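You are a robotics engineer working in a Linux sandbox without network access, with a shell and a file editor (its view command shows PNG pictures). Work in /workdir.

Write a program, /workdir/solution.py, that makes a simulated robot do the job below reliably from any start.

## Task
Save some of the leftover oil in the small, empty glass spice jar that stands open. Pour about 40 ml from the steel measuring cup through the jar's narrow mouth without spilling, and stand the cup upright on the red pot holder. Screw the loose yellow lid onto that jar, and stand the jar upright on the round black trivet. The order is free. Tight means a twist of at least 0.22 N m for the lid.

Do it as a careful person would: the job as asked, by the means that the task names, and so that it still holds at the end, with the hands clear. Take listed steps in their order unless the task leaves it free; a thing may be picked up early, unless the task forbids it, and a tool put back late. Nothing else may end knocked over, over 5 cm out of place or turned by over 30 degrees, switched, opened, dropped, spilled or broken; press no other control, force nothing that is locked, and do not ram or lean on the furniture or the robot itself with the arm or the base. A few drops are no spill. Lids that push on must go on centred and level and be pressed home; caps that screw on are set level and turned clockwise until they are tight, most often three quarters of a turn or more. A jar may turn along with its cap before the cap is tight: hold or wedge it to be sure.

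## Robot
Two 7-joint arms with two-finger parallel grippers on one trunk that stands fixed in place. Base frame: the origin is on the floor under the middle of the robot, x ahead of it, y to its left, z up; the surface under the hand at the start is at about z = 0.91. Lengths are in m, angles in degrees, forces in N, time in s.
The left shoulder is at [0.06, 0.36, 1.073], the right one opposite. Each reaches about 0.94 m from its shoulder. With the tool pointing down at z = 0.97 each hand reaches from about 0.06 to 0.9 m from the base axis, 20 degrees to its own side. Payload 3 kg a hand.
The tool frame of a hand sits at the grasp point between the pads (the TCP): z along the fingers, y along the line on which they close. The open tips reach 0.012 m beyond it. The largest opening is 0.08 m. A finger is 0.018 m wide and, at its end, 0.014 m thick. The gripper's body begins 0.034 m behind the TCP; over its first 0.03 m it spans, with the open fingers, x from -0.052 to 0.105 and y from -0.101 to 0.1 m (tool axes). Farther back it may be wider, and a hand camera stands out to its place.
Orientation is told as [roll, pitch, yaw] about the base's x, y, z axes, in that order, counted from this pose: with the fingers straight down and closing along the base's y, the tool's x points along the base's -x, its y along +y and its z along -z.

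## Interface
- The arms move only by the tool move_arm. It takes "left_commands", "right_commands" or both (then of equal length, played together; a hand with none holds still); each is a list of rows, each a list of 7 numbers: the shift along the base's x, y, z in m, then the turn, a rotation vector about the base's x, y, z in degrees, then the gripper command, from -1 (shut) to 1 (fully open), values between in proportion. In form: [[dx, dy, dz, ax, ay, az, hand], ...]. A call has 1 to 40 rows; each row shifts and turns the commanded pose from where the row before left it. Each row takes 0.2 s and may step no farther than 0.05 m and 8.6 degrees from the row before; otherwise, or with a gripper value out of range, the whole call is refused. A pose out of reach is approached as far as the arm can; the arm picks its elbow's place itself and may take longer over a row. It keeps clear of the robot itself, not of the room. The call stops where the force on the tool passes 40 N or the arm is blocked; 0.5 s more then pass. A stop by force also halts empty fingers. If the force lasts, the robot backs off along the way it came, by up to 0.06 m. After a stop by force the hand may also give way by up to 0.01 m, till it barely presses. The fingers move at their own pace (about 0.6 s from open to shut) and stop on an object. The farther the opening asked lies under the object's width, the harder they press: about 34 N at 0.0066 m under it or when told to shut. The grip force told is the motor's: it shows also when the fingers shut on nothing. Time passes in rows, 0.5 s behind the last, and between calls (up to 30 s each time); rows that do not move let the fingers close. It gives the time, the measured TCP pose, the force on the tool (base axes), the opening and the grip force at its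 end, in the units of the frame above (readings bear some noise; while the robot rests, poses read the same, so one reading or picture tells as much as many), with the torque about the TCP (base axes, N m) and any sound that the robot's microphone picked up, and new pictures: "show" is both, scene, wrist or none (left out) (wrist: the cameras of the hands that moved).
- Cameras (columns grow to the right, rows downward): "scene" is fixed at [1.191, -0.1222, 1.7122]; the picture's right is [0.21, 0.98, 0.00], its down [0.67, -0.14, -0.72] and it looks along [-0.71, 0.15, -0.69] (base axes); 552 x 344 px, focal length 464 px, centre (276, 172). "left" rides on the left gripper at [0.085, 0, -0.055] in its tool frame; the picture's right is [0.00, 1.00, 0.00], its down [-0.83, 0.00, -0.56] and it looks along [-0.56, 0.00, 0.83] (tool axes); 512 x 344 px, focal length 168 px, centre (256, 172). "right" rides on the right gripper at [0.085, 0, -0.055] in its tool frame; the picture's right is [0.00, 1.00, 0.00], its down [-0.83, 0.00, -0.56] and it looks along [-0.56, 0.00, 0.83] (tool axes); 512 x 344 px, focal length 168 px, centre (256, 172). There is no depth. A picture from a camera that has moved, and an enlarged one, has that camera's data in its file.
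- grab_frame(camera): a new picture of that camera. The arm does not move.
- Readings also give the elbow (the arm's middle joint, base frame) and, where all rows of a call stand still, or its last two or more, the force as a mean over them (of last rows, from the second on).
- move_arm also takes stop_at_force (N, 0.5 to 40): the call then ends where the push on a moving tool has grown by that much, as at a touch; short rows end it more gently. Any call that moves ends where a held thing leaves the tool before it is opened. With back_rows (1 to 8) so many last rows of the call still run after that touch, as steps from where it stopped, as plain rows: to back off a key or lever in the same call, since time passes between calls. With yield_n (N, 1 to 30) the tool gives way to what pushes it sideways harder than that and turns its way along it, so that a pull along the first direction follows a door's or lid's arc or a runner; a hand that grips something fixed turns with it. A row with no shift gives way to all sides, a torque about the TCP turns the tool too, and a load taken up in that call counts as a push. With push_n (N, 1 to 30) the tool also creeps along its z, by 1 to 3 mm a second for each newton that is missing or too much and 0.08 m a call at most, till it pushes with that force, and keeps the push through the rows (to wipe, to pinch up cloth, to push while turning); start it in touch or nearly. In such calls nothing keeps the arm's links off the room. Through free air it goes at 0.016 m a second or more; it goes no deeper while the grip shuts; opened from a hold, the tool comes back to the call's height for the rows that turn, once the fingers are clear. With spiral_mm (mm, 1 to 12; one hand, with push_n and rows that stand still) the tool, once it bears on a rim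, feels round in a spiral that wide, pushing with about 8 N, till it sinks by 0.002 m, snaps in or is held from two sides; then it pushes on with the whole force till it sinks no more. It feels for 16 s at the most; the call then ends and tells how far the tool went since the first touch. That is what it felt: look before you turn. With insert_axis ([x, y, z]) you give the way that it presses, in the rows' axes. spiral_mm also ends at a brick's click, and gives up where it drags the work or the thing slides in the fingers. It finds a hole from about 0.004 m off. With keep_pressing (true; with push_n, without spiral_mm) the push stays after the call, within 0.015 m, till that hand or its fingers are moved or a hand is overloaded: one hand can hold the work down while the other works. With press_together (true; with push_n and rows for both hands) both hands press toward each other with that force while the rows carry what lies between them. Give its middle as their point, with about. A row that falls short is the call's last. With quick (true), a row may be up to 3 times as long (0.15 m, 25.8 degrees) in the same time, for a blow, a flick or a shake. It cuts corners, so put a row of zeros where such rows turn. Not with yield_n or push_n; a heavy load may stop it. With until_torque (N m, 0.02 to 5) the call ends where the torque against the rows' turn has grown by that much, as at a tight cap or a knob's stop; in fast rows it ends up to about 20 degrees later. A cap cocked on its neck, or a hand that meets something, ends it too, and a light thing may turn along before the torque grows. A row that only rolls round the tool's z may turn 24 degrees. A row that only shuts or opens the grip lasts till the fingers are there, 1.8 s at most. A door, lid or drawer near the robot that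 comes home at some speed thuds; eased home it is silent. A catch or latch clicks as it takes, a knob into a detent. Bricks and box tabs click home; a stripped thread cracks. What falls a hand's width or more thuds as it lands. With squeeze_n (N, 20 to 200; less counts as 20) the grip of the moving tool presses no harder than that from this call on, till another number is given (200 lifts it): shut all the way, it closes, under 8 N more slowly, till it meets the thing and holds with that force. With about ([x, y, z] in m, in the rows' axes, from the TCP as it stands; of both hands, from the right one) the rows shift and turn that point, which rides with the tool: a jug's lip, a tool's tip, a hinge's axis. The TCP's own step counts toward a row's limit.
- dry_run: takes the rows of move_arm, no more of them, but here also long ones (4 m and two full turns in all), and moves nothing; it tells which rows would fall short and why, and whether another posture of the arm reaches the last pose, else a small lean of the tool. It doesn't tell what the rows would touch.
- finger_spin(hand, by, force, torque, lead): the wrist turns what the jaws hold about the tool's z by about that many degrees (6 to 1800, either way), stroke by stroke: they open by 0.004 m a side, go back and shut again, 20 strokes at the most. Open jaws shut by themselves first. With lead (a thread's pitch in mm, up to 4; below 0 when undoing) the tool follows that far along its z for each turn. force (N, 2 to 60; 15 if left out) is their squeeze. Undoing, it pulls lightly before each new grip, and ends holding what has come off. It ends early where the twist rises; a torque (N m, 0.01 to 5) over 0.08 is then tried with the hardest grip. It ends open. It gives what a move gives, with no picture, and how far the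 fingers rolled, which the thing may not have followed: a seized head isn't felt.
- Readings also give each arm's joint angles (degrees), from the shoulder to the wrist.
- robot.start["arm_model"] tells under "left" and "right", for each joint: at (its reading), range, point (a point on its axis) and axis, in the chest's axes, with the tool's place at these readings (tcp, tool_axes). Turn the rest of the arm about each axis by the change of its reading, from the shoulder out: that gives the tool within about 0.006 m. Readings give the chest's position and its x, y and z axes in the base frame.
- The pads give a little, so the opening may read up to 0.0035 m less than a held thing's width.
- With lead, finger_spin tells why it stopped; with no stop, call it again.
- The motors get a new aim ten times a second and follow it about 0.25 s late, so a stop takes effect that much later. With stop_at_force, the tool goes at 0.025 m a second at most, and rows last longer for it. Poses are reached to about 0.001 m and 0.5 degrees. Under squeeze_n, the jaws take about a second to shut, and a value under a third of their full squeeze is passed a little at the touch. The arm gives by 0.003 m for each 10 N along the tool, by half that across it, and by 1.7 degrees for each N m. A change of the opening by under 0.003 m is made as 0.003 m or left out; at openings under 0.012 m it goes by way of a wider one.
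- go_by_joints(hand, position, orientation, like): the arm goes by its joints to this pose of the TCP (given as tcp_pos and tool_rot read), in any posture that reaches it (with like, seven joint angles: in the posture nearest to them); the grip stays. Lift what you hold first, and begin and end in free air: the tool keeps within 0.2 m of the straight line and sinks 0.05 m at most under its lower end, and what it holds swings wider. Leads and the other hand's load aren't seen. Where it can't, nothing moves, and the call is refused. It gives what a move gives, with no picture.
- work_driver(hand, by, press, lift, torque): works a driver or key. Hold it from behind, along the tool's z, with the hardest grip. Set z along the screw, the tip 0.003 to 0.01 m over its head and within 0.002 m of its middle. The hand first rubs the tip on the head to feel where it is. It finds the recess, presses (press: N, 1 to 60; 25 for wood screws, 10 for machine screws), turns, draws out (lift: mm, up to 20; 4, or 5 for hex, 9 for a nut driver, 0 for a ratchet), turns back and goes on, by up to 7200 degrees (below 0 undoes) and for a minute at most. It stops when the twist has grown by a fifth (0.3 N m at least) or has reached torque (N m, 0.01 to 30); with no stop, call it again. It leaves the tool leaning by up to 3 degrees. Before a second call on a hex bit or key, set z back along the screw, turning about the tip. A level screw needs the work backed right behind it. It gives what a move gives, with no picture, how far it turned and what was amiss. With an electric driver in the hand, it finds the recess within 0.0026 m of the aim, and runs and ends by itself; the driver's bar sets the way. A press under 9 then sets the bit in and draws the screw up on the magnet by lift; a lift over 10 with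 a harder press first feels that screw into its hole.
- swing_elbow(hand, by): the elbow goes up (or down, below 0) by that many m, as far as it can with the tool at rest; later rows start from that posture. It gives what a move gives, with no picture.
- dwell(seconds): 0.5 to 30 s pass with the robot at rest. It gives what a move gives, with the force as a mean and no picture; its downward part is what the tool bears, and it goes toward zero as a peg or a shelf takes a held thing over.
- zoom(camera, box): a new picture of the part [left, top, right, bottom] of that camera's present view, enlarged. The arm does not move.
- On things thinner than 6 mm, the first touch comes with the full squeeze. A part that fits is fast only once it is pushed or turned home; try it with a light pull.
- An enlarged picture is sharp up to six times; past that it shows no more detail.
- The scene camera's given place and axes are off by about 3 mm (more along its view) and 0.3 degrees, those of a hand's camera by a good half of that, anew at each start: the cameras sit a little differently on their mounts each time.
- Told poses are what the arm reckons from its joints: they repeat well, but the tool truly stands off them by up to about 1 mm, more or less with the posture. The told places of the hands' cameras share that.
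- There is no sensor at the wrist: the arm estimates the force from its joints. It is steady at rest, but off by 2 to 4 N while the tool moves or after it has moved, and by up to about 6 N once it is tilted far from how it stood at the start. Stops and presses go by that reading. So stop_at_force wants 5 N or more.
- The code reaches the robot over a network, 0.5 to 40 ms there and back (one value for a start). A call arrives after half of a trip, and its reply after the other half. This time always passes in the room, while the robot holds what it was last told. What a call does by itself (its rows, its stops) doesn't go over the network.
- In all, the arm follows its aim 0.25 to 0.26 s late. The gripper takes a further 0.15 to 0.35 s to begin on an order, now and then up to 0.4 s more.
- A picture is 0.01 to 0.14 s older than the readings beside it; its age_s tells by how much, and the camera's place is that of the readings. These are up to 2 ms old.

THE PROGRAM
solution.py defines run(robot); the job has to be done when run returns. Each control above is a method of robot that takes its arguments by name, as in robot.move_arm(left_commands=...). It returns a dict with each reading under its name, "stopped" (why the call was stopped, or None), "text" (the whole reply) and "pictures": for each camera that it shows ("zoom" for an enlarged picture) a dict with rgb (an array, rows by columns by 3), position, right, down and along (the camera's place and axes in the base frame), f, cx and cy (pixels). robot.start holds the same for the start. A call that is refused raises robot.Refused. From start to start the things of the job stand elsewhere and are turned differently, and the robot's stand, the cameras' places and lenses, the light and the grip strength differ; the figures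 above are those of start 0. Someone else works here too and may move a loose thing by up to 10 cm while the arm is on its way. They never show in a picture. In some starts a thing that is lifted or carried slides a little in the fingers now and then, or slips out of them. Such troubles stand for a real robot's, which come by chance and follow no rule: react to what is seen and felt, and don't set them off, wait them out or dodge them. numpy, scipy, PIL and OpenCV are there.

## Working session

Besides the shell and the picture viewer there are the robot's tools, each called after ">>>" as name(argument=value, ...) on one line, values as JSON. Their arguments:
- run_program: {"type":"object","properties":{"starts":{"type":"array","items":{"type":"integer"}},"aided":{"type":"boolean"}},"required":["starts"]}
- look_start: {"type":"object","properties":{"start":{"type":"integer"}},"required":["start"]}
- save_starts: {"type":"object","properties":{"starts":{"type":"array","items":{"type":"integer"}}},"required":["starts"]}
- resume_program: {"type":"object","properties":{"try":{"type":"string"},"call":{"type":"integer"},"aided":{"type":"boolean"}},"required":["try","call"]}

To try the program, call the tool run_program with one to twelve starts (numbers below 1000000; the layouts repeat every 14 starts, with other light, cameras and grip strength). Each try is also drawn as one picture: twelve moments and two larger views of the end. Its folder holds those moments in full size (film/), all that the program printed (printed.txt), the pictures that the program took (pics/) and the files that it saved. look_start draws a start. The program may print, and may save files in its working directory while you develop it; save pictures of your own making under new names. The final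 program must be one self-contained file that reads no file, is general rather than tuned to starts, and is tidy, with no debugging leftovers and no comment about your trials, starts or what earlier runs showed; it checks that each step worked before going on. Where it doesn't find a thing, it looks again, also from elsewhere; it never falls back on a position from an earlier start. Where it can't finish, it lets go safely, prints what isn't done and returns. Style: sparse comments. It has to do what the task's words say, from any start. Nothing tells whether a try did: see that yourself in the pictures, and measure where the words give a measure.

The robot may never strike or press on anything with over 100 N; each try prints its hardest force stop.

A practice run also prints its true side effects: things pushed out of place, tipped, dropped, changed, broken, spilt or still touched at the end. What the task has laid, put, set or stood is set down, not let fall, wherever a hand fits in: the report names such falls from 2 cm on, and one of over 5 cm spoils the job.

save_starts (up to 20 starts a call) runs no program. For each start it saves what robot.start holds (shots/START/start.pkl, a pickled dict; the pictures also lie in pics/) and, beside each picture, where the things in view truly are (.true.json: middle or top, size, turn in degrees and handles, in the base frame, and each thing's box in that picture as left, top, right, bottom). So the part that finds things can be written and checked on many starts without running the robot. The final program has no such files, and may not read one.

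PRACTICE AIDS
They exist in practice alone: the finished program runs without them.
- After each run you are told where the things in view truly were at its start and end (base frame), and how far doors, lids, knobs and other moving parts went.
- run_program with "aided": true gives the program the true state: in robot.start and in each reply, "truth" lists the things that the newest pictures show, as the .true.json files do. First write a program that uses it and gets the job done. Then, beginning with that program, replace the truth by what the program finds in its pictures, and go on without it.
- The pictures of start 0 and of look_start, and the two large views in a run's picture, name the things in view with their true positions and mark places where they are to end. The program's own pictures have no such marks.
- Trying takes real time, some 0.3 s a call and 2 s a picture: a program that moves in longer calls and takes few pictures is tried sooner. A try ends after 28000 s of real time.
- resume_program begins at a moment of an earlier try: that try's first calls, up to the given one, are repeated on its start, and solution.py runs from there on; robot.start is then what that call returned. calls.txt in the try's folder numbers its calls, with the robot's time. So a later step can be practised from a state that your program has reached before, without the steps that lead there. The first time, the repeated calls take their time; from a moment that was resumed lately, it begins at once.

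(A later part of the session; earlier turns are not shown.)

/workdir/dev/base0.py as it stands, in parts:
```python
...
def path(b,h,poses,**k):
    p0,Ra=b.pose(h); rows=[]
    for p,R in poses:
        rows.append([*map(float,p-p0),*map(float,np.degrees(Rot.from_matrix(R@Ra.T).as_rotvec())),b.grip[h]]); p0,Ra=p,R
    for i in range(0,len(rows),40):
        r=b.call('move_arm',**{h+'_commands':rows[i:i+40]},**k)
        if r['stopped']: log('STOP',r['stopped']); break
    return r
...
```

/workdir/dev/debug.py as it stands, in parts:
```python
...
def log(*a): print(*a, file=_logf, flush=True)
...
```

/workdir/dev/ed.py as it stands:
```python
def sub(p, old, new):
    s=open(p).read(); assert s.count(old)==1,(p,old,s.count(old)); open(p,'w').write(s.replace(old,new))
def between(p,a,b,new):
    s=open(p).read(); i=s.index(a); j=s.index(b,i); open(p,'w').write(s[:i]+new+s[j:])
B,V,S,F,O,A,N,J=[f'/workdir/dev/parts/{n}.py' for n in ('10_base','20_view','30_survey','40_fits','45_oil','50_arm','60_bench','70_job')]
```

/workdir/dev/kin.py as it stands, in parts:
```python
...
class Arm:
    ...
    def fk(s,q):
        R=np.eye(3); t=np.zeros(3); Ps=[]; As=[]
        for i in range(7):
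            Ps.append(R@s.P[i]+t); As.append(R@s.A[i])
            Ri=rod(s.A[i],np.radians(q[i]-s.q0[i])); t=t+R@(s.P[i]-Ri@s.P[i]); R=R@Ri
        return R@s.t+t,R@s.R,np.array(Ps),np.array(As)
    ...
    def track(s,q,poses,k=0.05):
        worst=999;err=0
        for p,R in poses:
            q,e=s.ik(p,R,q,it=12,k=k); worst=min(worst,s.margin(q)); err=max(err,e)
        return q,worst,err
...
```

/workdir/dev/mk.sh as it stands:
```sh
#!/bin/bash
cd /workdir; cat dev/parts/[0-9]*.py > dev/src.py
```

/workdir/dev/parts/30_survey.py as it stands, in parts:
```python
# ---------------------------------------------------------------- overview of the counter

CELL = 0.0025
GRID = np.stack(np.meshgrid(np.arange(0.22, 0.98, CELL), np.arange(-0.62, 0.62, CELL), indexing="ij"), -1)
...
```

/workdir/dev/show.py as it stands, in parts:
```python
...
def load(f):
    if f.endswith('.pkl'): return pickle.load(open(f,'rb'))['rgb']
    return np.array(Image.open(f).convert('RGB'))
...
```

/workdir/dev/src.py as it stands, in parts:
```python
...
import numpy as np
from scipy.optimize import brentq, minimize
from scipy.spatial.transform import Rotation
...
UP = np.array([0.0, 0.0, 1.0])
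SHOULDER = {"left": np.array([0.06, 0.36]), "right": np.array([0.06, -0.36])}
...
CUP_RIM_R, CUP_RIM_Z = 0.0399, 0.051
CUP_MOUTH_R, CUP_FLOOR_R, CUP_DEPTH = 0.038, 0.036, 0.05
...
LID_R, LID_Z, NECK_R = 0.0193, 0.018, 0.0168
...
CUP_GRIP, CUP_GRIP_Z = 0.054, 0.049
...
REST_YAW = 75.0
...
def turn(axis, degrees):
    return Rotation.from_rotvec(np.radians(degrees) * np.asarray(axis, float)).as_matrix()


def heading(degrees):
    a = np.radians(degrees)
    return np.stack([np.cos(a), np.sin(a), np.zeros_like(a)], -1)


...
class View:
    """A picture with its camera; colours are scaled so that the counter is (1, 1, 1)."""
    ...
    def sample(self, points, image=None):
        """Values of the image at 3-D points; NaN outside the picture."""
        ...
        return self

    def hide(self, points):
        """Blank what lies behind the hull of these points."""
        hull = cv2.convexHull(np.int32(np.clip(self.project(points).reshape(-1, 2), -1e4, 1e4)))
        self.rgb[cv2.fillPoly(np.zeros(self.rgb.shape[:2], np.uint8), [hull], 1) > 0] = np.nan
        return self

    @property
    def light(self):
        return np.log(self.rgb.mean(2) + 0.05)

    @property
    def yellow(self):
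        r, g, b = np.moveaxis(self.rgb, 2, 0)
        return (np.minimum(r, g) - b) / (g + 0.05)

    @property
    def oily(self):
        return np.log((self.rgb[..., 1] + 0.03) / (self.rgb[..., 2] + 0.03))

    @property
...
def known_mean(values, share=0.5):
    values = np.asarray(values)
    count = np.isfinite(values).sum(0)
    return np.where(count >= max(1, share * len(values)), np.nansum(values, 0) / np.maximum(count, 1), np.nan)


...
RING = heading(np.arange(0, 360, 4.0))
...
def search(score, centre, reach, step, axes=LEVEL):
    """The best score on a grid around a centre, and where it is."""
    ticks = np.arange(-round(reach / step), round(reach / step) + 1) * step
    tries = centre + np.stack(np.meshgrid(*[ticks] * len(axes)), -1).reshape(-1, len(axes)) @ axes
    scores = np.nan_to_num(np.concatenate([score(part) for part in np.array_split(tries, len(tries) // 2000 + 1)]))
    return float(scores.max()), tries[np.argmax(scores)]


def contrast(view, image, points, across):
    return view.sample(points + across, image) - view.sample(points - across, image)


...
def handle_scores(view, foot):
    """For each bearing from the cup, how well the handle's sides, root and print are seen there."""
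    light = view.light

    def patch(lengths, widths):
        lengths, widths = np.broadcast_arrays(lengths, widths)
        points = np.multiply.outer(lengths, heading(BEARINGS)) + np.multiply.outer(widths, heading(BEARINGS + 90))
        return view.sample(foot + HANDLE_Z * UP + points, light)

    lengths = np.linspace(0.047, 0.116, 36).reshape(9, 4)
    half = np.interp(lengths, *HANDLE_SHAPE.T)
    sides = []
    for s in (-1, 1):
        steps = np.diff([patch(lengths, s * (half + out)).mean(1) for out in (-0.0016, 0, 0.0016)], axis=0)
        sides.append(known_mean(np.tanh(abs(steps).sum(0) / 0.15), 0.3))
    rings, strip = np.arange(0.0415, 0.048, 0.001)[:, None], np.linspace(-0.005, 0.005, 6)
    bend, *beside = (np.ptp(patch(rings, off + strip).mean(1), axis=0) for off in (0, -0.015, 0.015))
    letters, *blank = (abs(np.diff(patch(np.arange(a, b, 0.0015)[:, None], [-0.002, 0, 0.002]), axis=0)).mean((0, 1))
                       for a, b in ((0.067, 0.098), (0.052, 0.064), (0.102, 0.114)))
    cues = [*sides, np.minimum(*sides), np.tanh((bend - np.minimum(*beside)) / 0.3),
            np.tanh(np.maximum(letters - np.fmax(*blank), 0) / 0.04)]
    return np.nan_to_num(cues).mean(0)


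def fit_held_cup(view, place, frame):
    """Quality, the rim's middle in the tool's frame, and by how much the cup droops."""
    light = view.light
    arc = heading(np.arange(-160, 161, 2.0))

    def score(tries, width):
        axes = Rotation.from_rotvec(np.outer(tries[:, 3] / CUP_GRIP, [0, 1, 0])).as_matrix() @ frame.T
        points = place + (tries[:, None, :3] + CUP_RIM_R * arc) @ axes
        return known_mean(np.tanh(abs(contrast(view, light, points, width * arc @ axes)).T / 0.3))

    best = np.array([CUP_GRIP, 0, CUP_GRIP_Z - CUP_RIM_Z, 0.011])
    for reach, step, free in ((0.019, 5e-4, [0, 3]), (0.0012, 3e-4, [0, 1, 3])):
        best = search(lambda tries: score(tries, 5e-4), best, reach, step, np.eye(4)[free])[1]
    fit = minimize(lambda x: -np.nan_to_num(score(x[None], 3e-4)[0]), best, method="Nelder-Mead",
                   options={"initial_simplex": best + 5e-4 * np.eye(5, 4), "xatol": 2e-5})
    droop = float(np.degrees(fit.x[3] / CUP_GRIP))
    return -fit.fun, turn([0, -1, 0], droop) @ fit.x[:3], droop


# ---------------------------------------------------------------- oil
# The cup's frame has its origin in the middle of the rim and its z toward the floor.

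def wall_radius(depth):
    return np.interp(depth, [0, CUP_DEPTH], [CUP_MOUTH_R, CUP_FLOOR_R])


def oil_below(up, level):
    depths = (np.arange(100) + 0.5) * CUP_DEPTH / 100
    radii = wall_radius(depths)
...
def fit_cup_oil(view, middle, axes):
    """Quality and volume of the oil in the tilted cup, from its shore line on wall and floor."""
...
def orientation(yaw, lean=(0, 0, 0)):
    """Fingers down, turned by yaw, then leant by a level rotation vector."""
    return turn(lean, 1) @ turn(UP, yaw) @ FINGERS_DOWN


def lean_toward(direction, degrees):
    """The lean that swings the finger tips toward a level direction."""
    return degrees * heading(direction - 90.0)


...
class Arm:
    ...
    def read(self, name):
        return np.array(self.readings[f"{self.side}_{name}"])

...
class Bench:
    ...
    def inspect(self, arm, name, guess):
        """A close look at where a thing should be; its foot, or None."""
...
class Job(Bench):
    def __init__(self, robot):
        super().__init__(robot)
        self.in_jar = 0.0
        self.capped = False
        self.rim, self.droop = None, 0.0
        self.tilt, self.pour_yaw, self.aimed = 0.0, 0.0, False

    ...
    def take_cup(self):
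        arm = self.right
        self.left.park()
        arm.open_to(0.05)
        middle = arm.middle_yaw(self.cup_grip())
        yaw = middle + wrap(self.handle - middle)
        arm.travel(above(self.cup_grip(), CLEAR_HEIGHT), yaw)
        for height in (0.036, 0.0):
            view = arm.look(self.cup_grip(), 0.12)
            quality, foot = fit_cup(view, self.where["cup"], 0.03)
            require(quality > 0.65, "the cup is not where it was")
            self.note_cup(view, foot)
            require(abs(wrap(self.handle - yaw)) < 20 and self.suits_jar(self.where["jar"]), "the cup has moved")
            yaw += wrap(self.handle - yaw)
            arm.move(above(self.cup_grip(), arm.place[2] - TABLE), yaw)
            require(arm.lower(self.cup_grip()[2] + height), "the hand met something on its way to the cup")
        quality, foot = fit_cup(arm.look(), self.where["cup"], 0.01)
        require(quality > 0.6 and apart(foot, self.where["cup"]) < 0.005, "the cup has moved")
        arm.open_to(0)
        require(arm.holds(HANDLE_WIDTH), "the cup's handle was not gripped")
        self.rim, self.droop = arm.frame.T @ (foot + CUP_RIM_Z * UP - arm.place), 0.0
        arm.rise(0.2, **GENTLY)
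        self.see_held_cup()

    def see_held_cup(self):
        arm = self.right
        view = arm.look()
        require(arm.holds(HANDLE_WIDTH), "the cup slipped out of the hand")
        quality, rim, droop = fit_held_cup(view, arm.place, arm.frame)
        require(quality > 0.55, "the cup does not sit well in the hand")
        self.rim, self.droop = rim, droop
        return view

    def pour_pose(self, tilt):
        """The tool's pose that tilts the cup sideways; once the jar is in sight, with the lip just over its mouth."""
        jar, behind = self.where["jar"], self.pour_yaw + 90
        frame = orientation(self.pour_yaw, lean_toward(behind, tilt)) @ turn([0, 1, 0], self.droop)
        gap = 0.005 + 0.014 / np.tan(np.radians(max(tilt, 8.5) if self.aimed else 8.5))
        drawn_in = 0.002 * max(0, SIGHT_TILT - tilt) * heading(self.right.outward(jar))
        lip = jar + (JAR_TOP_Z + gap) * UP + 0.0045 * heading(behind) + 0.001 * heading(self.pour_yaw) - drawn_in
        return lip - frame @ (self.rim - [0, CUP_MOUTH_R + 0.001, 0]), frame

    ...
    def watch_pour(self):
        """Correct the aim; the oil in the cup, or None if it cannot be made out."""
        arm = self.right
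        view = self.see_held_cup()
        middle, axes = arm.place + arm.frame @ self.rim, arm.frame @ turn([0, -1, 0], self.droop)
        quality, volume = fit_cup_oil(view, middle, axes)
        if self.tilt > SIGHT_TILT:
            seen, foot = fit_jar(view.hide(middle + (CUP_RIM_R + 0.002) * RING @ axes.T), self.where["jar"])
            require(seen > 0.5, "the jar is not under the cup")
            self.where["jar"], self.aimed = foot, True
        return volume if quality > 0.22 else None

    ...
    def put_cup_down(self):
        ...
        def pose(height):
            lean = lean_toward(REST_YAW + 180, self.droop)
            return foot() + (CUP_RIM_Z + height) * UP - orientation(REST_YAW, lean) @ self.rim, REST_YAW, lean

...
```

```bash
cd /workdir; python - <<'E'
import sys; sys.path.insert(0,'dev')
from ed import *
s=open(F).read(); i=s.index('def fit_held_cup'); s=s[:i]+'''def fit_held_cup(view, place, frame):
    """Quality, the rim's middle and the rotation by which the cup sags, both in the tool's frame.

    A roll about the handle shows at the copper floor's edge, once that is clear of the oil.
    """
    light, copper = view.light, view.copper
    arc, dry = heading(np.arange(-160, 161, 3.0)), heading(np.arange(35, 146, 3.0))

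    def score(tries, width, with_floor):
        axes = Rotation.from_rotvec(tries[:, 3:] / -CUP_GRIP).as_matrix() @ frame.T
        middles = place + tries[:, None, :3] @ axes
        rim = contrast(view, light, middles + CUP_RIM_R * arc @ axes, width * arc @ axes)
        total = known_mean(np.tanh(abs(rim).T / 0.3))
        if with_floor:
            edge = middles + ((CUP_FLOOR_R - 5e-4) * dry + CUP_DEPTH * UP) @ axes
            total -= 0.5 * known_mean(np.tanh(contrast(view, copper, edge, 0.001 * dry @ axes).T / 0.3))
        return total

    roll = [3] if frame[2, 1] > 0.45 else []
    free = [0, 1, 2, 4] + roll
    best = np.array([CUP_GRIP, 0, CUP_GRIP_Z - CUP_RIM_Z, 0, -0.011, 0])
    for reach, step, width, loose in ((0.019, 5e-4, 5e-4, [0, 4]), (0.004, 8e-4, 5e-4, free[:4]),
                                      (0.008, 2e-4, 3e-4, roll), (0.0012, 4e-4, 3e-4, free), (2e-4, 1e-4, 3e-4, free)):
        if loose:
            best = search(lambda tries: score(tries, width, 3 in loose), best, reach, step, np.eye(6)[loose])[1]
    sag = np.degrees(best[3:] / CUP_GRIP)
    return float(score(best[None], 3e-4, False)[0]), turn(sag, 1) @ best[:3], sag
'''
open(F,'w').write(s)
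sub(B,'from scipy.optimize import brentq, minimize','from scipy.optimize import brentq')
sub(V,'''    @property
    def red(self):''','''    @property
    def copper(self):
        return np.log((self.rgb[..., 0] + 0.03) / (self.rgb[..., 1] + 0.03))

    @property
    def red(self):''')
sub(J,'self.rim, self.droop = None, 0.0','self.rim, self.sag = None, np.zeros(3)')
sub(J,'self.rim, self.droop = arm.frame.T @ (foot + CUP_RIM_Z * UP - arm.place), 0.0','self.rim, self.sag = arm.frame.T @ (foot + CUP_RIM_Z * UP - arm.place), np.zeros(3)')
sub(J,'quality, rim, droop = fit_held_cup','quality, rim, sag = fit_held_cup')
sub(J,'self.rim, self.droop = rim, droop','self.rim, self.sag = rim, sag')
sub(J,'''        frame = orientation(self.pour_yaw, lean_toward(behind, tilt)) @ turn([0, 1, 0], self.droop)
''','''        axes = orientation(self.pour_yaw, lean_toward(behind, tilt))
        frame = axes @ turn(self.sag, -1)
''')
sub(J,'return lip - frame @ (self.rim - [0, CUP_MOUTH_R + 0.001, 0]), frame','return lip + (CUP_MOUTH_R + 0.001) * axes[:, 1] - frame @ self.rim, frame')
sub(J,'arm.frame @ turn([0, -1, 0], self.droop)','arm.frame @ turn(self.sag, 1)')
sub(J,'lean = lean_toward(REST_YAW + 180, self.droop)','lean = -orientation(REST_YAW) @ self.sag')
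E
grep -n droop dev/parts/*; bash dev/mk.sh; cat > dev/theld7.py <<'E'
import sys,glob,pickle,re,time; sys.path.insert(0,'dev')
from src import *
from multiprocessing import Pool
np.set_printoptions(precision=2,suppress=True,linewidth=200)
def LV(f):
    d=pickle.load(open(f,'rb')); return View(d,white=d['white']),d
def one(f):
    v,d=LV(f); t=time.time()
    q,rim,sag=fit_held_cup(v,d['place'],d['frame']); t=time.time()-t
    lip=rim-turn(sag,1)@[0,CUP_MOUTH_R,0]; ax=d['frame']@turn(sag,1); o=fit_cup_oil(v,d['place']+d['frame']@rim,ax)
    return [d['frame'][2,1],q,*lip*1e3,sag[0],-sag[1],t,np.degrees(np.arccos(-ax[2,2])),*o]
if __name__=='__main__':
    P=Pool(2)
    for r in sys.argv[1:]:
        a=np.array(P.map(one,sorted(glob.glob(r+'/*r_see_held_cup.pkl')))); o=a[a[:,0]>0.45,1:8]
        pre=a[(a[:,8]>24)&(a[:,9]>0.22)]
        print(r[-3:],o.mean(0),o.std(0),'minq',a[:,1].min().round(2),'level droops',a[a[:,0]<0.45,6].round(1),'oil',pre[:5,10].round(1),pre[-1,[8,10]].round(1),flush=True)
E
python dev/theld7.py runs/033_start2*
```

```text
dev/parts/45_oil.py:4:    """Quality, the rim's middle in the tool's frame, and by how much the cup droops."""
dev/parts/45_oil.py:18:    droop = float(np.degrees(fit.x[3] / CUP_GRIP))
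dev/parts/45_oil.py:19:    return -fit.fun, turn([0, -1, 0], droop) @ fit.x[:3], droop
dev/parts/70_job.py:15:        self.rim, self.droop = None, 0.0
dev/parts/70_job.py:104:        self.rim, self.droop = arm.frame.T @ (foot + CUP_RIM_Z * UP - arm.place), 0.0
dev/parts/70_job.py:112:        quality, rim, droop = fit_held_cup(view, arm.place, arm.frame)
dev/parts/70_job.py:114:        self.rim, self.droop = rim, droop
dev/parts/70_job.py:120:        frame = orientation(self.pour_yaw, lean_toward(behind, tilt)) @ turn([0, 1, 0], self.droop)
dev/parts/70_job.py:137:        middle, axes = arm.place + arm.frame @ self.rim, arm.frame @ turn([0, -1, 0], self.droop)
dev/parts/70_job.py:202:            lean = lean_toward(REST_YAW + 180, self.droop)Traceback (most recent call last):
  File "<stdin>", line 3, in <module>
ValueError: substring not found
multiprocessing.pool.RemoteTraceback: 
"""
Traceback (most recent call last):
  File "/workdir/dev/theld7.py", line 10, in one
    lip=rim-turn(sag,1)@[0,CUP_MOUTH_R,0]; ax=d['frame']@turn(sag,1); o=fit_cup_oil(v,d['place']+d['frame']@rim,ax)
            ~~~~^^^^^^^
  File "/workdir/dev/src.py", line 52, in turn
    return Rotation.from_rotvec(np.radians(degrees) * np.asarray(axis, float)).as_matrix()
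           ~~~~~~~~~~~~~~~~~~~~^^^^^^^^^^^^^^^^^^^^^^^^^^^^^^^^^^^^^^^^^^^^^^^
  File "scipy/spatial/transform/_rotation.pyx", line 1280, in scipy.spatial.transform._rotation.Rotation.from_rotvec
ValueError: Expected `rot_vec` to have shape (3,) or (N, 3), got ()
"""

The above exception was the direct cause of the following exception:

Traceback (most recent call last):
  File "/workdir/dev/theld7.py", line 15, in <module>
    a=np.array(P.map(one,sorted(glob.glob(r+'/*r_see_held_cup.pkl')))); o=a[a[:,0]>0.45,1:8]
               ~~~~~^^^^^^^^^^^^^^^^^^^^^^^^^^^^^^^^^^^^^^^^^^^^^^^^^
ValueError: Expected `rot_vec` to have shape (3,) or (N, 3), got ()
```

```bash
cd /workdir; mkdir -p dev/bak; cp -r dev/parts dev/bak/parts_v1; python - <<'E'
import sys; sys.path.insert(0,'dev')
from ed import *
between(O,'def fit_held_cup','\n\n# -------','''def fit_held_cup(view, place, frame):
    """Quality, the rim's middle and the rotation by which the cup sags, both in the tool's frame.

    A roll about the handle shows at the copper floor's edge, once that is clear of the oil.
    """
    light, copper = view.light, view.copper
    arc, dry = heading(np.arange(-160, 161, 3.0)), heading(np.arange(35, 146, 3.0))

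    def score(tries, width, with_floor):
        axes = Rotation.from_rotvec(tries[:, 3:] / -CUP_GRIP).as_matrix() @ frame.T
        middles = place + tries[:, None, :3] @ axes
        rim = contrast(view, light, middles + CUP_RIM_R * arc @ axes, width * arc @ axes)
        total = known_mean(np.tanh(abs(rim).T / 0.3))
        if with_floor:
            edge = middles + ((CUP_FLOOR_R - 5e-4) * dry + CUP_DEPTH * UP) @ axes
            total -= 0.5 * known_mean(np.tanh(contrast(view, copper, edge, 0.001 * dry @ axes).T / 0.3))
        return total

    roll = [3] if frame[2, 1] > 0.45 else []
    free = [0, 1, 2, 4] + roll
    best = np.array([CUP_GRIP, 0, CUP_GRIP_Z - CUP_RIM_Z, 0, -0.011, 0])
    for reach, step, width, loose in ((0.019, 5e-4, 5e-4, [0, 4]), (0.004, 8e-4, 5e-4, free[:4]),
                                      (0.008, 2e-4, 3e-4, roll), (0.0012, 4e-4, 3e-4, free), (2e-4, 1e-4, 3e-4, free)):
        if loose:
            best = search(lambda tries: score(tries, width, 3 in loose), best, reach, step, np.eye(6)[loose])[1]
    sag = np.degrees(best[3:] / CUP_GRIP)
    return float(score(best[None], 3e-4, False)[0]), turn(sag, 1) @ best[:3], sag
''')
sub(B,'from scipy.optimize import brentq, minimize','from scipy.optimize import brentq')
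sub(V,'''    @property
    def red(self):''','''    @property
    def copper(self):
        return np.log((self.rgb[..., 0] + 0.03) / (self.rgb[..., 1] + 0.03))

    @property
    def red(self):''')
sub(J,'self.rim, self.droop = None, 0.0','self.rim, self.sag = None, np.zeros(3)')
sub(J,'self.rim, self.droop = arm.frame.T @ (foot + CUP_RIM_Z * UP - arm.place), 0.0','self.rim, self.sag = arm.frame.T @ (foot + CUP_RIM_Z * UP - arm.place), np.zeros(3)')
sub(J,'quality, rim, droop = fit_held_cup','quality, rim, sag = fit_held_cup')
sub(J,'self.rim, self.droop = rim, droop','self.rim, self.sag = rim, sag')
sub(J,'''        frame = orientation(self.pour_yaw, lean_toward(behind, tilt)) @ turn([0, 1, 0], self.droop)
''','''        axes = orientation(self.pour_yaw, lean_toward(behind, tilt))
        frame = axes @ turn(self.sag, -1)
''')
sub(J,'return lip - frame @ (self.rim - [0, CUP_MOUTH_R + 0.001, 0]), frame','return lip + (CUP_MOUTH_R + 0.001) * axes[:, 1] - frame @ self.rim, frame')
sub(J,'arm.frame @ turn([0, -1, 0], self.droop)','arm.frame @ turn(self.sag, 1)')
sub(J,'lean = lean_toward(REST_YAW + 180, self.droop)','lean = -orientation(REST_YAW) @ self.sag')
E
grep -n droop dev/parts/*; bash dev/mk.sh; python dev/theld7.py runs/033_start2*
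```

```text
200 [  0.81  52.93 -37.84  -1.62  -0.25   0.7    0.92] [0.01 0.12 0.1  0.28 0.18 0.43 0.05] minq 0.79 level droops [-0.1  0.1  0.5  1.   1.4 -0.6  2.4] oil [50.4 50.9 51.  51.7 50.8] [71.9 11. ]
201 [  0.82  54.06 -38.06   2.83  -0.46   3.23   0.88] [0.02 0.08 0.25 0.46 0.7  0.53 0.05] minq 0.77 level droops [2.7 3.7 3.6 2.9 3.2 9.7 9. ] oil [51.7 53.7 52.5 53.4 50.8] [68.9 13.4]
202 [  0.8   53.09 -37.4   12.98  -2.62  15.44   0.9 ] [0.04 0.39 0.53 1.12 1.15 1.01 0.06] minq 0.68 level droops [ 4.  12.8 12.8 17.4 16.2 15.2 16.4] oil [45.7 47.9 51.  49.2 41.6] [76.   5.8]
203 [  0.91  53.29 -38.46   0.83  -0.52   1.33   0.89] [0.02 0.16 0.18 0.28 0.47 0.67 0.09] minq 0.88 level droops [-0.1  0.4  0.6  0.5  0.2  3.2  1.7] oil [52.  53.7 51.9 52.5 52.3] [69.7 13.4]
204 [  0.81  53.93 -38.01  -1.45  -0.29   0.95   0.93] [0.01 0.14 0.14 0.24 0.17 0.41 0.09] minq 0.79 level droops [-0.4  0.6  0.2  1.6  1.9  0.7  0.4] oil [51.8 53.1 53.3 52.6 52.4] [69.1 13.6]
205 [  0.84  55.02 -38.01   1.26  -0.19   3.76   0.88] [0.01 0.4  0.2  0.75 0.28 0.7  0.06] minq 0.82 level droops [-0.8 -0.8  0.7  3.3  2.1  5.3  3.8] oil [46.3 48.4 48.2 46.3 47. ] [75.   7.4]
206 [  0.88  53.37 -38.08  -1.35  -0.97  -0.09   0.9 ] [0.01 0.12 0.2  0.35 0.52 0.37 0.05] minq 0.85 level droops [-1.1 -0.1 -0.  -0.3 -0.3 -0.3  2.3] oil [51.3 50.4 50.7 50.8 49.2] [71.7 10.9]
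207 [  0.88  52.64 -38.23   0.65  -0.45   2.03   0.78] [0.02 0.13 0.16 0.79 0.34 1.16 0.07] minq 0.82 level droops [-0.6 -0.4 -0.4 -0.7 -0.4  2.8  2.4] oil [50.  50.  49.1 50.  50. ] [72.  10.6]
208 [  0.9   54.38 -38.24  -0.65  -0.15   0.88   0.9 ] [0.02 0.14 0.12 0.32 0.28 0.55 0.05] minq 0.84 level droops [ 1.1  0.4  0.7 -0.1 -0.   1.8  1.7] oil [50.5 51.4 52.6 52.6 52.3] [69.5 12.9]
209 [  0.82  52.32 -37.86  -1.8    0.11   0.67   0.86] [0.01 0.21 0.15 0.28 0.26 0.53 0.05] minq 0.79 level droops [-1.3 -0.  -0.7  1.3  1.6 -0.4  1.4] oil [51.7 52.1 52.5 53.6 51.6] [68.8 14.7]
210 [  0.81  53.48 -38.04   5.28   0.12   7.22   0.76] [0.03 0.42 0.19 2.   0.65 1.82 0.08] minq 0.74 level droops [-0.4  5.7  3.5  3.6  3.7  9.8 11.9] oil [48.7 49.4 49.1 50.8 49.3] [71.7 10.8]
211 [  0.89  54.05 -38.55   5.31  -1.06   4.95   0.79] [0.04 0.15 0.16 0.37 0.37 0.76 0.12] minq 0.74 level droops [ 1.2  5.3  4.6  4.9  5.4 14.1 10.3] oil [51.3 51.  52.1 50.8 50. ] [70.3 12.5]
```

```bash
cd /workdir; python - <<'E'
import sys; sys.path.insert(0,'dev')
from theld7 import *
for r in ('202','201','210'):
    a=np.array(Pool(2).map(one,sorted(glob.glob(f'runs/033_start{r}/*r_see_held_cup.pkl'))))
    print(r); print(a[a[:,0]>0.45][:,[1,2,3,4,5,6,8,10]])
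E
```

```text
202
[[  0.81  53.58 -36.05   8.8    1.17  14.11  30.69  47.85]
 [  0.88  53.44 -36.97  12.73  -1.7   16.45  40.76  50.97]
 [  0.78  53.12 -37.2   11.88  -1.49  16.02  47.48  49.24]
 [  0.78  52.67 -37.84  13.63  -3.61  14.43  51.48  41.65]
 [  0.8   52.78 -37.7   13.47  -3.18  14.85  52.55  38.47]
 [  0.84  52.84 -37.45  13.08  -2.76  14.75  54.53  35.12]
 [  0.84  52.82 -37.54  13.18  -2.76  14.85  55.55  33.57]
 [  0.83  52.55 -37.91  13.75  -3.82  14.32  59.13  26.7 ]
 [  0.82  52.84 -37.55  13.08  -2.76  14.75  59.67  25.27]
 [  0.81  52.56 -37.94  13.61  -3.61  14.22  61.85  23.08]
 [  0.81  52.57 -37.84  13.6   -3.61  14.22  63.7   20.41]
 [  0.79  53.23 -37.55  13.45  -2.97  16.13  65.44  16.94]
 [  0.8   53.23 -37.55  13.45  -2.97  16.13  66.86  14.95]
 [  0.79  53.18 -37.55  13.22  -2.97  15.92  68.82  13.38]
 [  0.79  53.28 -37.47  13.21  -2.76  16.02  70.22  11.63]
 [  0.78  53.47 -37.47  13.53  -2.97  16.98  72.11  10.26]
 [  0.68  53.95 -36.01  12.38  -1.27  16.87  72.65   6.96]
 [  0.79  53.45 -37.55  13.67  -3.18  16.98  75.97   5.84]]
201
[[  0.8   54.2  -38.8    4.29  -2.76   2.86  34.81  53.72]
 [  0.8   53.94 -38.44   3.44  -1.7    1.8   40.78  52.52]
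 [  0.82  54.06 -38.1    2.25  -0.21   2.86  44.97  53.38]
 [  0.79  53.95 -38.09   2.38  -0.42   2.76  46.95  50.79]
 [  0.78  53.96 -38.1    2.24  -0.21   2.65  48.84  48.52]
 [  0.79  53.95 -38.29   2.62  -0.64   2.86  50.07  46.42]
 [  0.8   54.04 -38.09   2.69  -0.42   3.18  52.35  39.1 ]
 [  0.85  54.04 -37.99   2.72  -0.32   3.18  53.62  37.44]
 [  0.85  54.14 -37.9    2.68  -0.11   3.4   55.36  34.13]
 [  0.85  54.03 -37.9    2.85  -0.21   3.4   56.66  31.52]
 [  0.85  54.13 -37.99   2.99  -0.42   3.71  59.2   26.73]
 [  0.85  54.13 -38.     2.95  -0.21   3.82  60.41  23.97]
 [  0.84  54.04 -37.7    2.64   0.11   3.4   61.85  22.02]
 [  0.84  54.13 -38.     2.88  -0.11   3.82  63.54  20.84]
 [  0.84  54.13 -37.9    2.81   0.     3.82  65.33  17.84]
 [  0.84  54.03 -37.9    2.7    0.     3.4   67.24  15.15]
 [  0.83  54.13 -37.9    2.98  -0.11   3.93  68.86  13.4 ]]
210
[[  0.81  54.18 -37.38   1.29   1.27   5.41  30.72  49.39]
 [  0.83  54.25 -38.     2.23   0.     5.73  38.64  49.1 ]
 [  0.78  54.16 -38.19   3.13  -1.06   4.88  47.14  50.78]
 [  0.77  53.93 -38.38   3.25  -1.27   4.03  48.9   49.28]
 [  0.74  54.01 -38.     2.11  -0.32   4.46  50.08  44.96]
 [  0.77  53.84 -38.28   3.07  -1.17   3.71  52.27  41.14]
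 [  0.83  53.17 -38.11   6.78   0.21   8.49  52.69  38.51]
 [  0.84  53.17 -38.11   6.78   0.21   8.49  54.86  35.24]
 [  0.85  53.19 -38.12   6.61   0.32   8.28  55.9   31.83]
 [  0.85  53.18 -38.02   6.64   0.42   8.49  57.58  28.9 ]
 [  0.84  53.18 -38.02   6.64   0.42   8.38  59.51  25.19]
 [  0.82  53.18 -38.02   6.64   0.42   8.49  61.32  23.34]
 [  0.82  53.18 -38.02   6.64   0.42   8.49  63.12  21.65]
 [  0.82  53.18 -38.02   6.71   0.32   8.49  64.5   18.84]
 [  0.82  53.19 -37.93   6.5    0.64   8.38  66.65  15.74]
 [  0.82  53.18 -38.02   6.64   0.42   8.49  68.12  14.3 ]
 [  0.81  53.29 -38.02   6.59   0.53   8.7   69.68  12.16]
 [  0.81  53.18 -38.12   6.71   0.32   8.49  71.7   10.83]]
```

```bash
cd /workdir; cat > dev/theld8.py <<'E'
import sys; sys.path.insert(0,'dev')
from theld7 import *
import src
base=src.View.copper.fget
var={'base':base,'l1':lambda s: base(s)+np.maximum(s.light,0),'l.3':lambda s: base(s)+0.3*s.light, 'l2':lambda s: base(s)+2*np.maximum(s.light-0.2,0)}
fs=[sorted(glob.glob(r+'/*r_see_held_cup.pkl'))[5:8] for r in sorted(glob.glob('runs/033_start2*'))]
for k,f in var.items():
    src.View.copper=property(f)
    with Pool(2) as P: a=np.array(P.map(one,sum(fs,[]))).reshape(len(fs),3,-1)
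    print(k); print(a[:,:,5].T); print(a[:,:,10].T)
E
python dev/theld8.py
```

```text
base
[[ 0.   -2.76  1.17 -1.7  -0.32  0.   -2.23 -1.49 -1.06  0.21  1.27 -1.7 ]
 [-0.42 -1.7  -1.7  -1.27 -0.11 -0.21 -2.44 -0.95 -0.32 -0.11  0.   -0.85]
 [-0.11 -0.21 -1.49 -0.74 -0.53 -0.64 -0.85 -0.85  0.11  0.53 -1.06 -1.59]]
[[50.94 53.72 47.85 53.71 53.1  48.35 50.38 50.04 51.36 52.12 49.39 51.  ]
 [51.03 52.52 50.97 51.93 53.33 48.19 50.69 49.14 52.61 52.54 49.1  52.09]
 [51.67 53.38 49.24 52.51 52.6  46.31 50.82 50.02 52.63 53.57 50.78 50.85]]
l1
[[ 0.    0.95 -3.61 -0.21 -0.32  0.   -0.95 -0.42  0.    0.21  0.32 -1.59]
 [-0.42  0.   -1.7  -0.53 -0.11 -0.21 -0.95  0.    0.11 -0.11 -1.17 -0.85]
 [-0.11 -0.21 -1.49 -0.74 -0.53 -0.64 -0.85 -0.85  0.11  0.53 -1.06 -1.59]]
[[50.94 52.98 51.49 52.91 53.1  48.35 50.91 49.58 52.57 52.12 49.11 51.95]
 [51.03 52.72 50.97 52.37 53.33 48.19 50.68 49.7  52.1  52.54 49.18 52.88]
 [51.67 53.38 49.24 52.51 52.6  46.31 50.82 50.02 52.63 53.57 50.78 50.85]]
l.3
[[ 0.21 -0.64 -1.27 -0.21  1.06  0.74 -0.85 -0.42  0.21  0.21 -1.8  -0.74]
 [ 0.21  0.21 -1.06  0.    1.06  1.38 -0.74  0.    0.42  1.27 -0.42  0.11]
 [ 0.32  0.21 -1.06  0.   -0.32  0.95 -0.42 -0.32  1.8   1.49  0.53 -0.74]]
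[[51.18 53.52 49.83 52.91 52.33 47.62 50.23 49.58 52.01 52.09 49.19 52.07]
 [51.43 52.85 51.31 52.67 54.11 47.73 50.03 49.7  52.31 52.68 49.61 52.65]
 [52.51 52.69 48.5  53.44 54.21 48.01 50.86 50.83 52.31 53.85 50.17 50.97]]
l2
[[ 0.    1.17 -3.29 -0.21 -0.32  0.   -0.95 -0.64 -0.53  0.21  0.32 -1.7 ]
 [-0.42  0.   -1.7  -0.53 -0.11 -0.21 -0.95  0.    0.11 -0.11 -1.06 -0.85]
 [-0.11 -0.21 -1.49 -0.74 -0.53 -0.64 -0.85 -0.85  0.11  0.53 -1.06 -1.59]]
[[50.94 52.43 51.77 52.91 53.1  48.35 50.91 50.92 52.77 52.12 49.11 51.84]
 [51.03 52.72 50.97 52.36 53.33 48.19 50.68 49.7  52.1  52.54 49.24 52.09]
 [51.67 53.38 49.24 52.51 52.6  46.31 50.82 50.02 52.63 53.57 50.78 50.85]]
```

```bash
cd /workdir; python - <<'E'
import sys; sys.path.insert(0,'dev')
from ed import *
sub(O,'''    light, copper = view.light, view.copper
''','''    light = view.light
    floor = view.copper + np.maximum(light, 0)
''')
sub(O,'contrast(view, copper, edge','contrast(view, floor, edge')
sub(O,"shows at the copper floor's edge, once","shows at the edge of the copper or glaring floor, once")
E
bash dev/mk.sh; cat > dev/kflip.py <<'E'
import sys; sys.path.insert(0,'dev')
import kin, numpy as np
from src import orientation, lean_toward, heading, UP, bearing, SHOULDER
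np.set_printoptions(precision=2,suppress=True,linewidth=150)
def path(goals,n=15):
    P=[]
    for a,b in zip(goals,goals[1:]):
        for t in np.linspace(0,1,n)[1:]:
            p,y,l=[np.asarray(x,float)+t*(np.asarray(z,float)-x) for x,z in zip(a,b)]; P.append((p,orientation(y,l)))
    return P
for M in ([0.52,0.0,1.17],[0.56,0.05,1.17],[0.48,0.05,1.17]):
  M=np.array(M)
  for side,d,yaws in (('left',-90,(-180,-90,0,90)),('right',90,(-90,0,90,180))):
    a=kin.Arm(side)
    for y in yaws:
        u=heading(d); lv=lean_toward(d,90); z=np.zeros(3)
        g=[(a.t,0,z),(M-0.2*u+0.05*UP,y,z),(M-0.08*u,y,lv),(M,y,lv)]
        q,w,e=a.track(a.q0,path(g)); Ps=a.fk(q)[2]
        print(M,side,y,np.round(q),'margin',round(w),round(e,4),'wrist',Ps[4],'elbow',Ps[3])
print(a.lim)
E
python dev/kflip.py
cat > dev/thollow.py <<'E'
import sys,glob,pickle,re; sys.path.insert(0,'dev')
from src import *
def LV(f):
    d=pickle.load(open(f,'rb')); return View(d,white=d['white']),d
np.set_printoptions(precision=2,suppress=True,linewidth=200)
for r in sys.argv[1:]:
    L=open(r+'/log.txt').read()
    for m in re.finditer(r'\[(\d+)\].*look left inspect.*\n\s+fit_lid \[0.04\] -> \(([\d.]+), array\(\[(.*?)\]\)',L):
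        foot=np.array(m.group(3).split(','),float)
        if float(m.group(2))<0.45 or foot[2]>0.95: continue
        v,d=LV(glob.glob(f'{r}/{m.group(1)}_*pkl')[0])
        prof=np.array([np.nanmedian(v.sample(foot+LID_Z*UP+rr*RING,v.light)) for rr in (0.004,0.008,0.012,0.013,0.014,0.015,0.016,0.017,0.018)])
        yel=np.array([np.nanmedian(v.sample(foot+LID_Z*UP+rr*RING,v.yellow)) for rr in (0.008,0.018)])
        print(r[5:],m.group(1),m.group(2)[:4],prof-prof[-1],yel)
E
python dev/thollow.py runs/033_start2* runs/029_start1*
```

```text
[0.52 0.   1.17] left -180 [  48.   -3.  -26.  130.  102.   72. -209.] margin 0 0.0553 wrist [0.45 0.21 1.23] elbow [0.12 0.34 1.39]
[0.52 0.   1.17] left -90 [  36.   -3.  -15.  130.  103.   72. -129.] margin 39 0.0 wrist [0.45 0.21 1.23] elbow [0.12 0.34 1.39]
[0.52 0.   1.17] left 0 [ 24.  -3.  -2. 130. 103.  73. -39.] margin 39 0.0 wrist [0.45 0.21 1.23] elbow [0.12 0.34 1.39]
[0.52 0.   1.17] left 90 [  0.  -3.  21. 130. 104.  74.  51.] margin 15 0.0 wrist [0.45 0.21 1.23] elbow [0.12 0.33 1.39]
[0.52 0.   1.17] right -90 [  2.  -3.  19. 130. 104.  74.  51.] margin 15 0.0 wrist [ 0.45 -0.21  1.23] elbow [ 0.12 -0.33  1.39]
[0.52 0.   1.17] right 0 [ 24.  -3.  -3. 130. 103.  73. -39.] margin 39 0.0 wrist [ 0.45 -0.21  1.23] elbow [ 0.12 -0.34  1.39]
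[0.52 0.   1.17] right 90 [  35.   -3.  -13.  130.  103.   73. -129.] margin 39 0.0 wrist [ 0.45 -0.21  1.23] elbow [ 0.12 -0.34  1.39]
[0.52 0.   1.17] right 180 [  44.   -3.  -22.  130.  103.   72. -209.] margin 0 0.0551 wrist [ 0.45 -0.21  1.23] elbow [ 0.12 -0.34  1.39]
[0.56 0.05 1.17] left -180 [  43.    1.  -30.  126.   98.   80. -209.] margin 0 0.045 wrist [0.49 0.26 1.22] elbow [0.14 0.34 1.39]
[0.56 0.05 1.17] left -90 [  25.    1.  -12.  126.   98.   79. -128.] margin 45 0.0 wrist [0.49 0.26 1.22] elbow [0.14 0.34 1.39]
[0.56 0.05 1.17] left 0 [ 15.   1.  -1. 126.  98.  79. -38.] margin 45 0.0 wrist [0.49 0.26 1.22] elbow [0.14 0.34 1.39]
[0.56 0.05 1.17] left 90 [ -2.   1.  16. 126.  98.  79.  52.] margin 19 0.0 wrist [0.49 0.26 1.22] elbow [0.14 0.34 1.39]
[0.56 0.05 1.17] right -90 [  3.   7.  23. 119. 104.  68.  52.] margin 7 0.0 wrist [ 0.49 -0.16  1.22] elbow [ 0.17 -0.32  1.38]
[0.56 0.05 1.17] right 0 [ 16.   6.   9. 119. 105.  69. -38.] margin 49 0.0 wrist [ 0.49 -0.16  1.22] elbow [ 0.17 -0.32  1.38]
[0.56 0.05 1.17] right 90 [  23.    6.    2.  119.  105.   69. -128.] margin 49 0.0 wrist [ 0.49 -0.16  1.22] elbow [ 0.16 -0.31  1.38]
[0.56 0.05 1.17] right 180 [  42.    6.  -18.  119.  106.   71. -209.] margin 0 0.046 wrist [ 0.49 -0.16  1.22] elbow [ 0.16 -0.3   1.38]
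[0.48 0.05 1.17] left -180 [ 111.  -81.  -75.  147.   18.   11. -180.] margin 4 0.0 wrist [0.39 0.26 1.17] elbow [0.24 0.62 1.15]
[0.48 0.05 1.17] left -90 [  48.  -14.  -30.  140.   97.   71. -130.] margin 31 0.0 wrist [0.41 0.26 1.23] elbow [0.09 0.39 1.4 ]
[0.48 0.05 1.17] left 0 [ 30. -12. -13. 140.  99.  75. -40.] margin 31 0.0 wrist [0.41 0.26 1.23] elbow [0.08 0.37 1.4 ]
[0.48 0.05 1.17] left 90 [ -0. -13.  15. 141. 102.  80.  51.] margin 23 0.0 wrist [0.41 0.26 1.23] elbow [0.07 0.34 1.4 ]
[0.48 0.05 1.17] right -90 [  4.  -6.  25. 133. 110.  69.  49.] margin 11 0.0 wrist [ 0.41 -0.16  1.23] elbow [ 0.1  -0.32  1.4 ]
[0.48 0.05 1.17] right 0 [ 32.  -5.  -2. 133. 109.  67. -41.] margin 35 0.0 wrist [ 0.41 -0.16  1.23] elbow [ 0.11 -0.33  1.4 ]
[0.48 0.05 1.17] right 90 [  44.   -5.  -14.  133.  109.   66. -132.] margin 35 0.0 wrist [ 0.41 -0.16  1.23] elbow [ 0.11 -0.34  1.4 ]
[0.48 0.05 1.17] right 180 [  30.   -5.   -1.  133.  109.   67. -209.] margin 0 0.0645 wrist [ 0.41 -0.16  1.23] elbow [ 0.11 -0.33  1.4 ]
[[-164.  164.]
 [ -99.   99.]
 [-164.  164.]
 [   6.  174.]
 [-164.  164.]
 [ -33.  179.]
 [-209.  119.]]
033_start200 037 0.90 [0.14 0.14 0.14 0.15 0.14 0.15 0.13 0.2  0.  ] [0.48 0.58]
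033_start201 047 0.91 [0.03 0.03 0.04 0.04 0.05 0.05 0.06 0.13 0.  ] [0.64 0.61]
033_start202 041 0.92 [0.04 0.05 0.06 0.06 0.06 0.05 0.07 0.15 0.  ] [0.62 0.64]
033_start203 036 0.94 [0.01 0.01 0.02 0.02 0.03 0.06 0.05 0.15 0.  ] [0.68 0.67]
033_start204 036 0.90 [0.12 0.12 0.12 0.12 0.11 0.12 0.11 0.17 0.  ] [0.51 0.58]
033_start205 056 0.91 [0.   0.01 0.03 0.03 0.02 0.03 0.05 0.12 0.  ] [0.67 0.63]
033_start206 042 0.91 [-0.   -0.01 -0.    0.01  0.01  0.01  0.04  0.1   0.  ] [0.69 0.62]
033_start207 041 0.93 [0.02 0.03 0.04 0.04 0.05 0.06 0.06 0.14 0.  ] [0.64 0.64]
033_start207 048 0.73 [-0.23 -0.27 -0.34 -0.61 -0.97 -1.01 -0.66 -0.51  0.  ] [0.31 0.45]
033_start207 054 0.73 [-0.31 -0.32 -0.39 -0.61 -0.99 -0.93 -0.75 -0.46  0.  ] [0.35 0.52]
033_start207 060 0.74 [-0.3  -0.33 -0.41 -0.68 -0.97 -0.73 -0.77 -0.48  0.  ] [0.34 0.47]
033_start207 071 0.93 [0.03 0.03 0.03 0.03 0.03 0.05 0.06 0.16 0.  ] [0.66 0.64]
033_start208 041 0.92 [0.08 0.09 0.09 0.09 0.08 0.08 0.1  0.14 0.  ] [0.59 0.63]
033_start209 036 0.89 [-0.02 -0.02 -0.01 -0.01  0.    0.02  0.04  0.09  0.  ] [0.66 0.58]
033_start210 037 0.91 [0.01 0.01 0.02 0.02 0.03 0.04 0.06 0.14 0.  ] [0.66 0.63]
033_start211 040 0.93 [0.07 0.06 0.06 0.07 0.07 0.06 0.08 0.15 0.  ] [0.6  0.63]
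029_start103 041 0.94 [0.   0.01 0.02 0.02 0.02 0.05 0.05 0.12 0.  ] [0.66 0.64]
029_start104 038 0.91 [0.09 0.09 0.08 0.09 0.09 0.08 0.09 0.17 0.  ] [0.58 0.62]
029_start105 039 0.91 [ 0.   -0.    0.01  0.02  0.02  0.03  0.04  0.11  0.  ] [0.67 0.62]
029_start106 039 0.86 [0.17 0.17 0.16 0.17 0.15 0.14 0.15 0.24 0.  ] [0.46 0.55]
029_start107 038 0.92 [-0.    0.    0.01  0.02  0.01  0.02  0.04  0.12  0.  ] [0.66 0.63]
029_start108 039 0.91 [-0.01 -0.01 -0.    0.    0.    0.02  0.03  0.09  0.  ] [0.67 0.6 ]
029_start109 038 0.92 [0.03 0.03 0.03 0.03 0.03 0.05 0.06 0.13 0.  ] [0.64 0.62]
029_start110 038 0.92 [0.04 0.04 0.06 0.05 0.05 0.06 0.07 0.14 0.  ] [0.62 0.62]
029_start111 034 0.91 [0.01 0.01 0.02 0.02 0.02 0.04 0.05 0.13 0.  ] [0.67 0.61]
029_start112 034 0.90 [-0.01 -0.01 -0.   -0.    0.    0.01  0.04  0.09  0.  ] [0.68 0.59]
029_start113 039 0.88 [0.09 0.09 0.1  0.11 0.11 0.08 0.11 0.14 0.  ] [0.56 0.57]
029_start114 035 0.92 [0.13 0.14 0.14 0.14 0.14 0.14 0.15 0.21 0.  ] [0.5 0.6]
```

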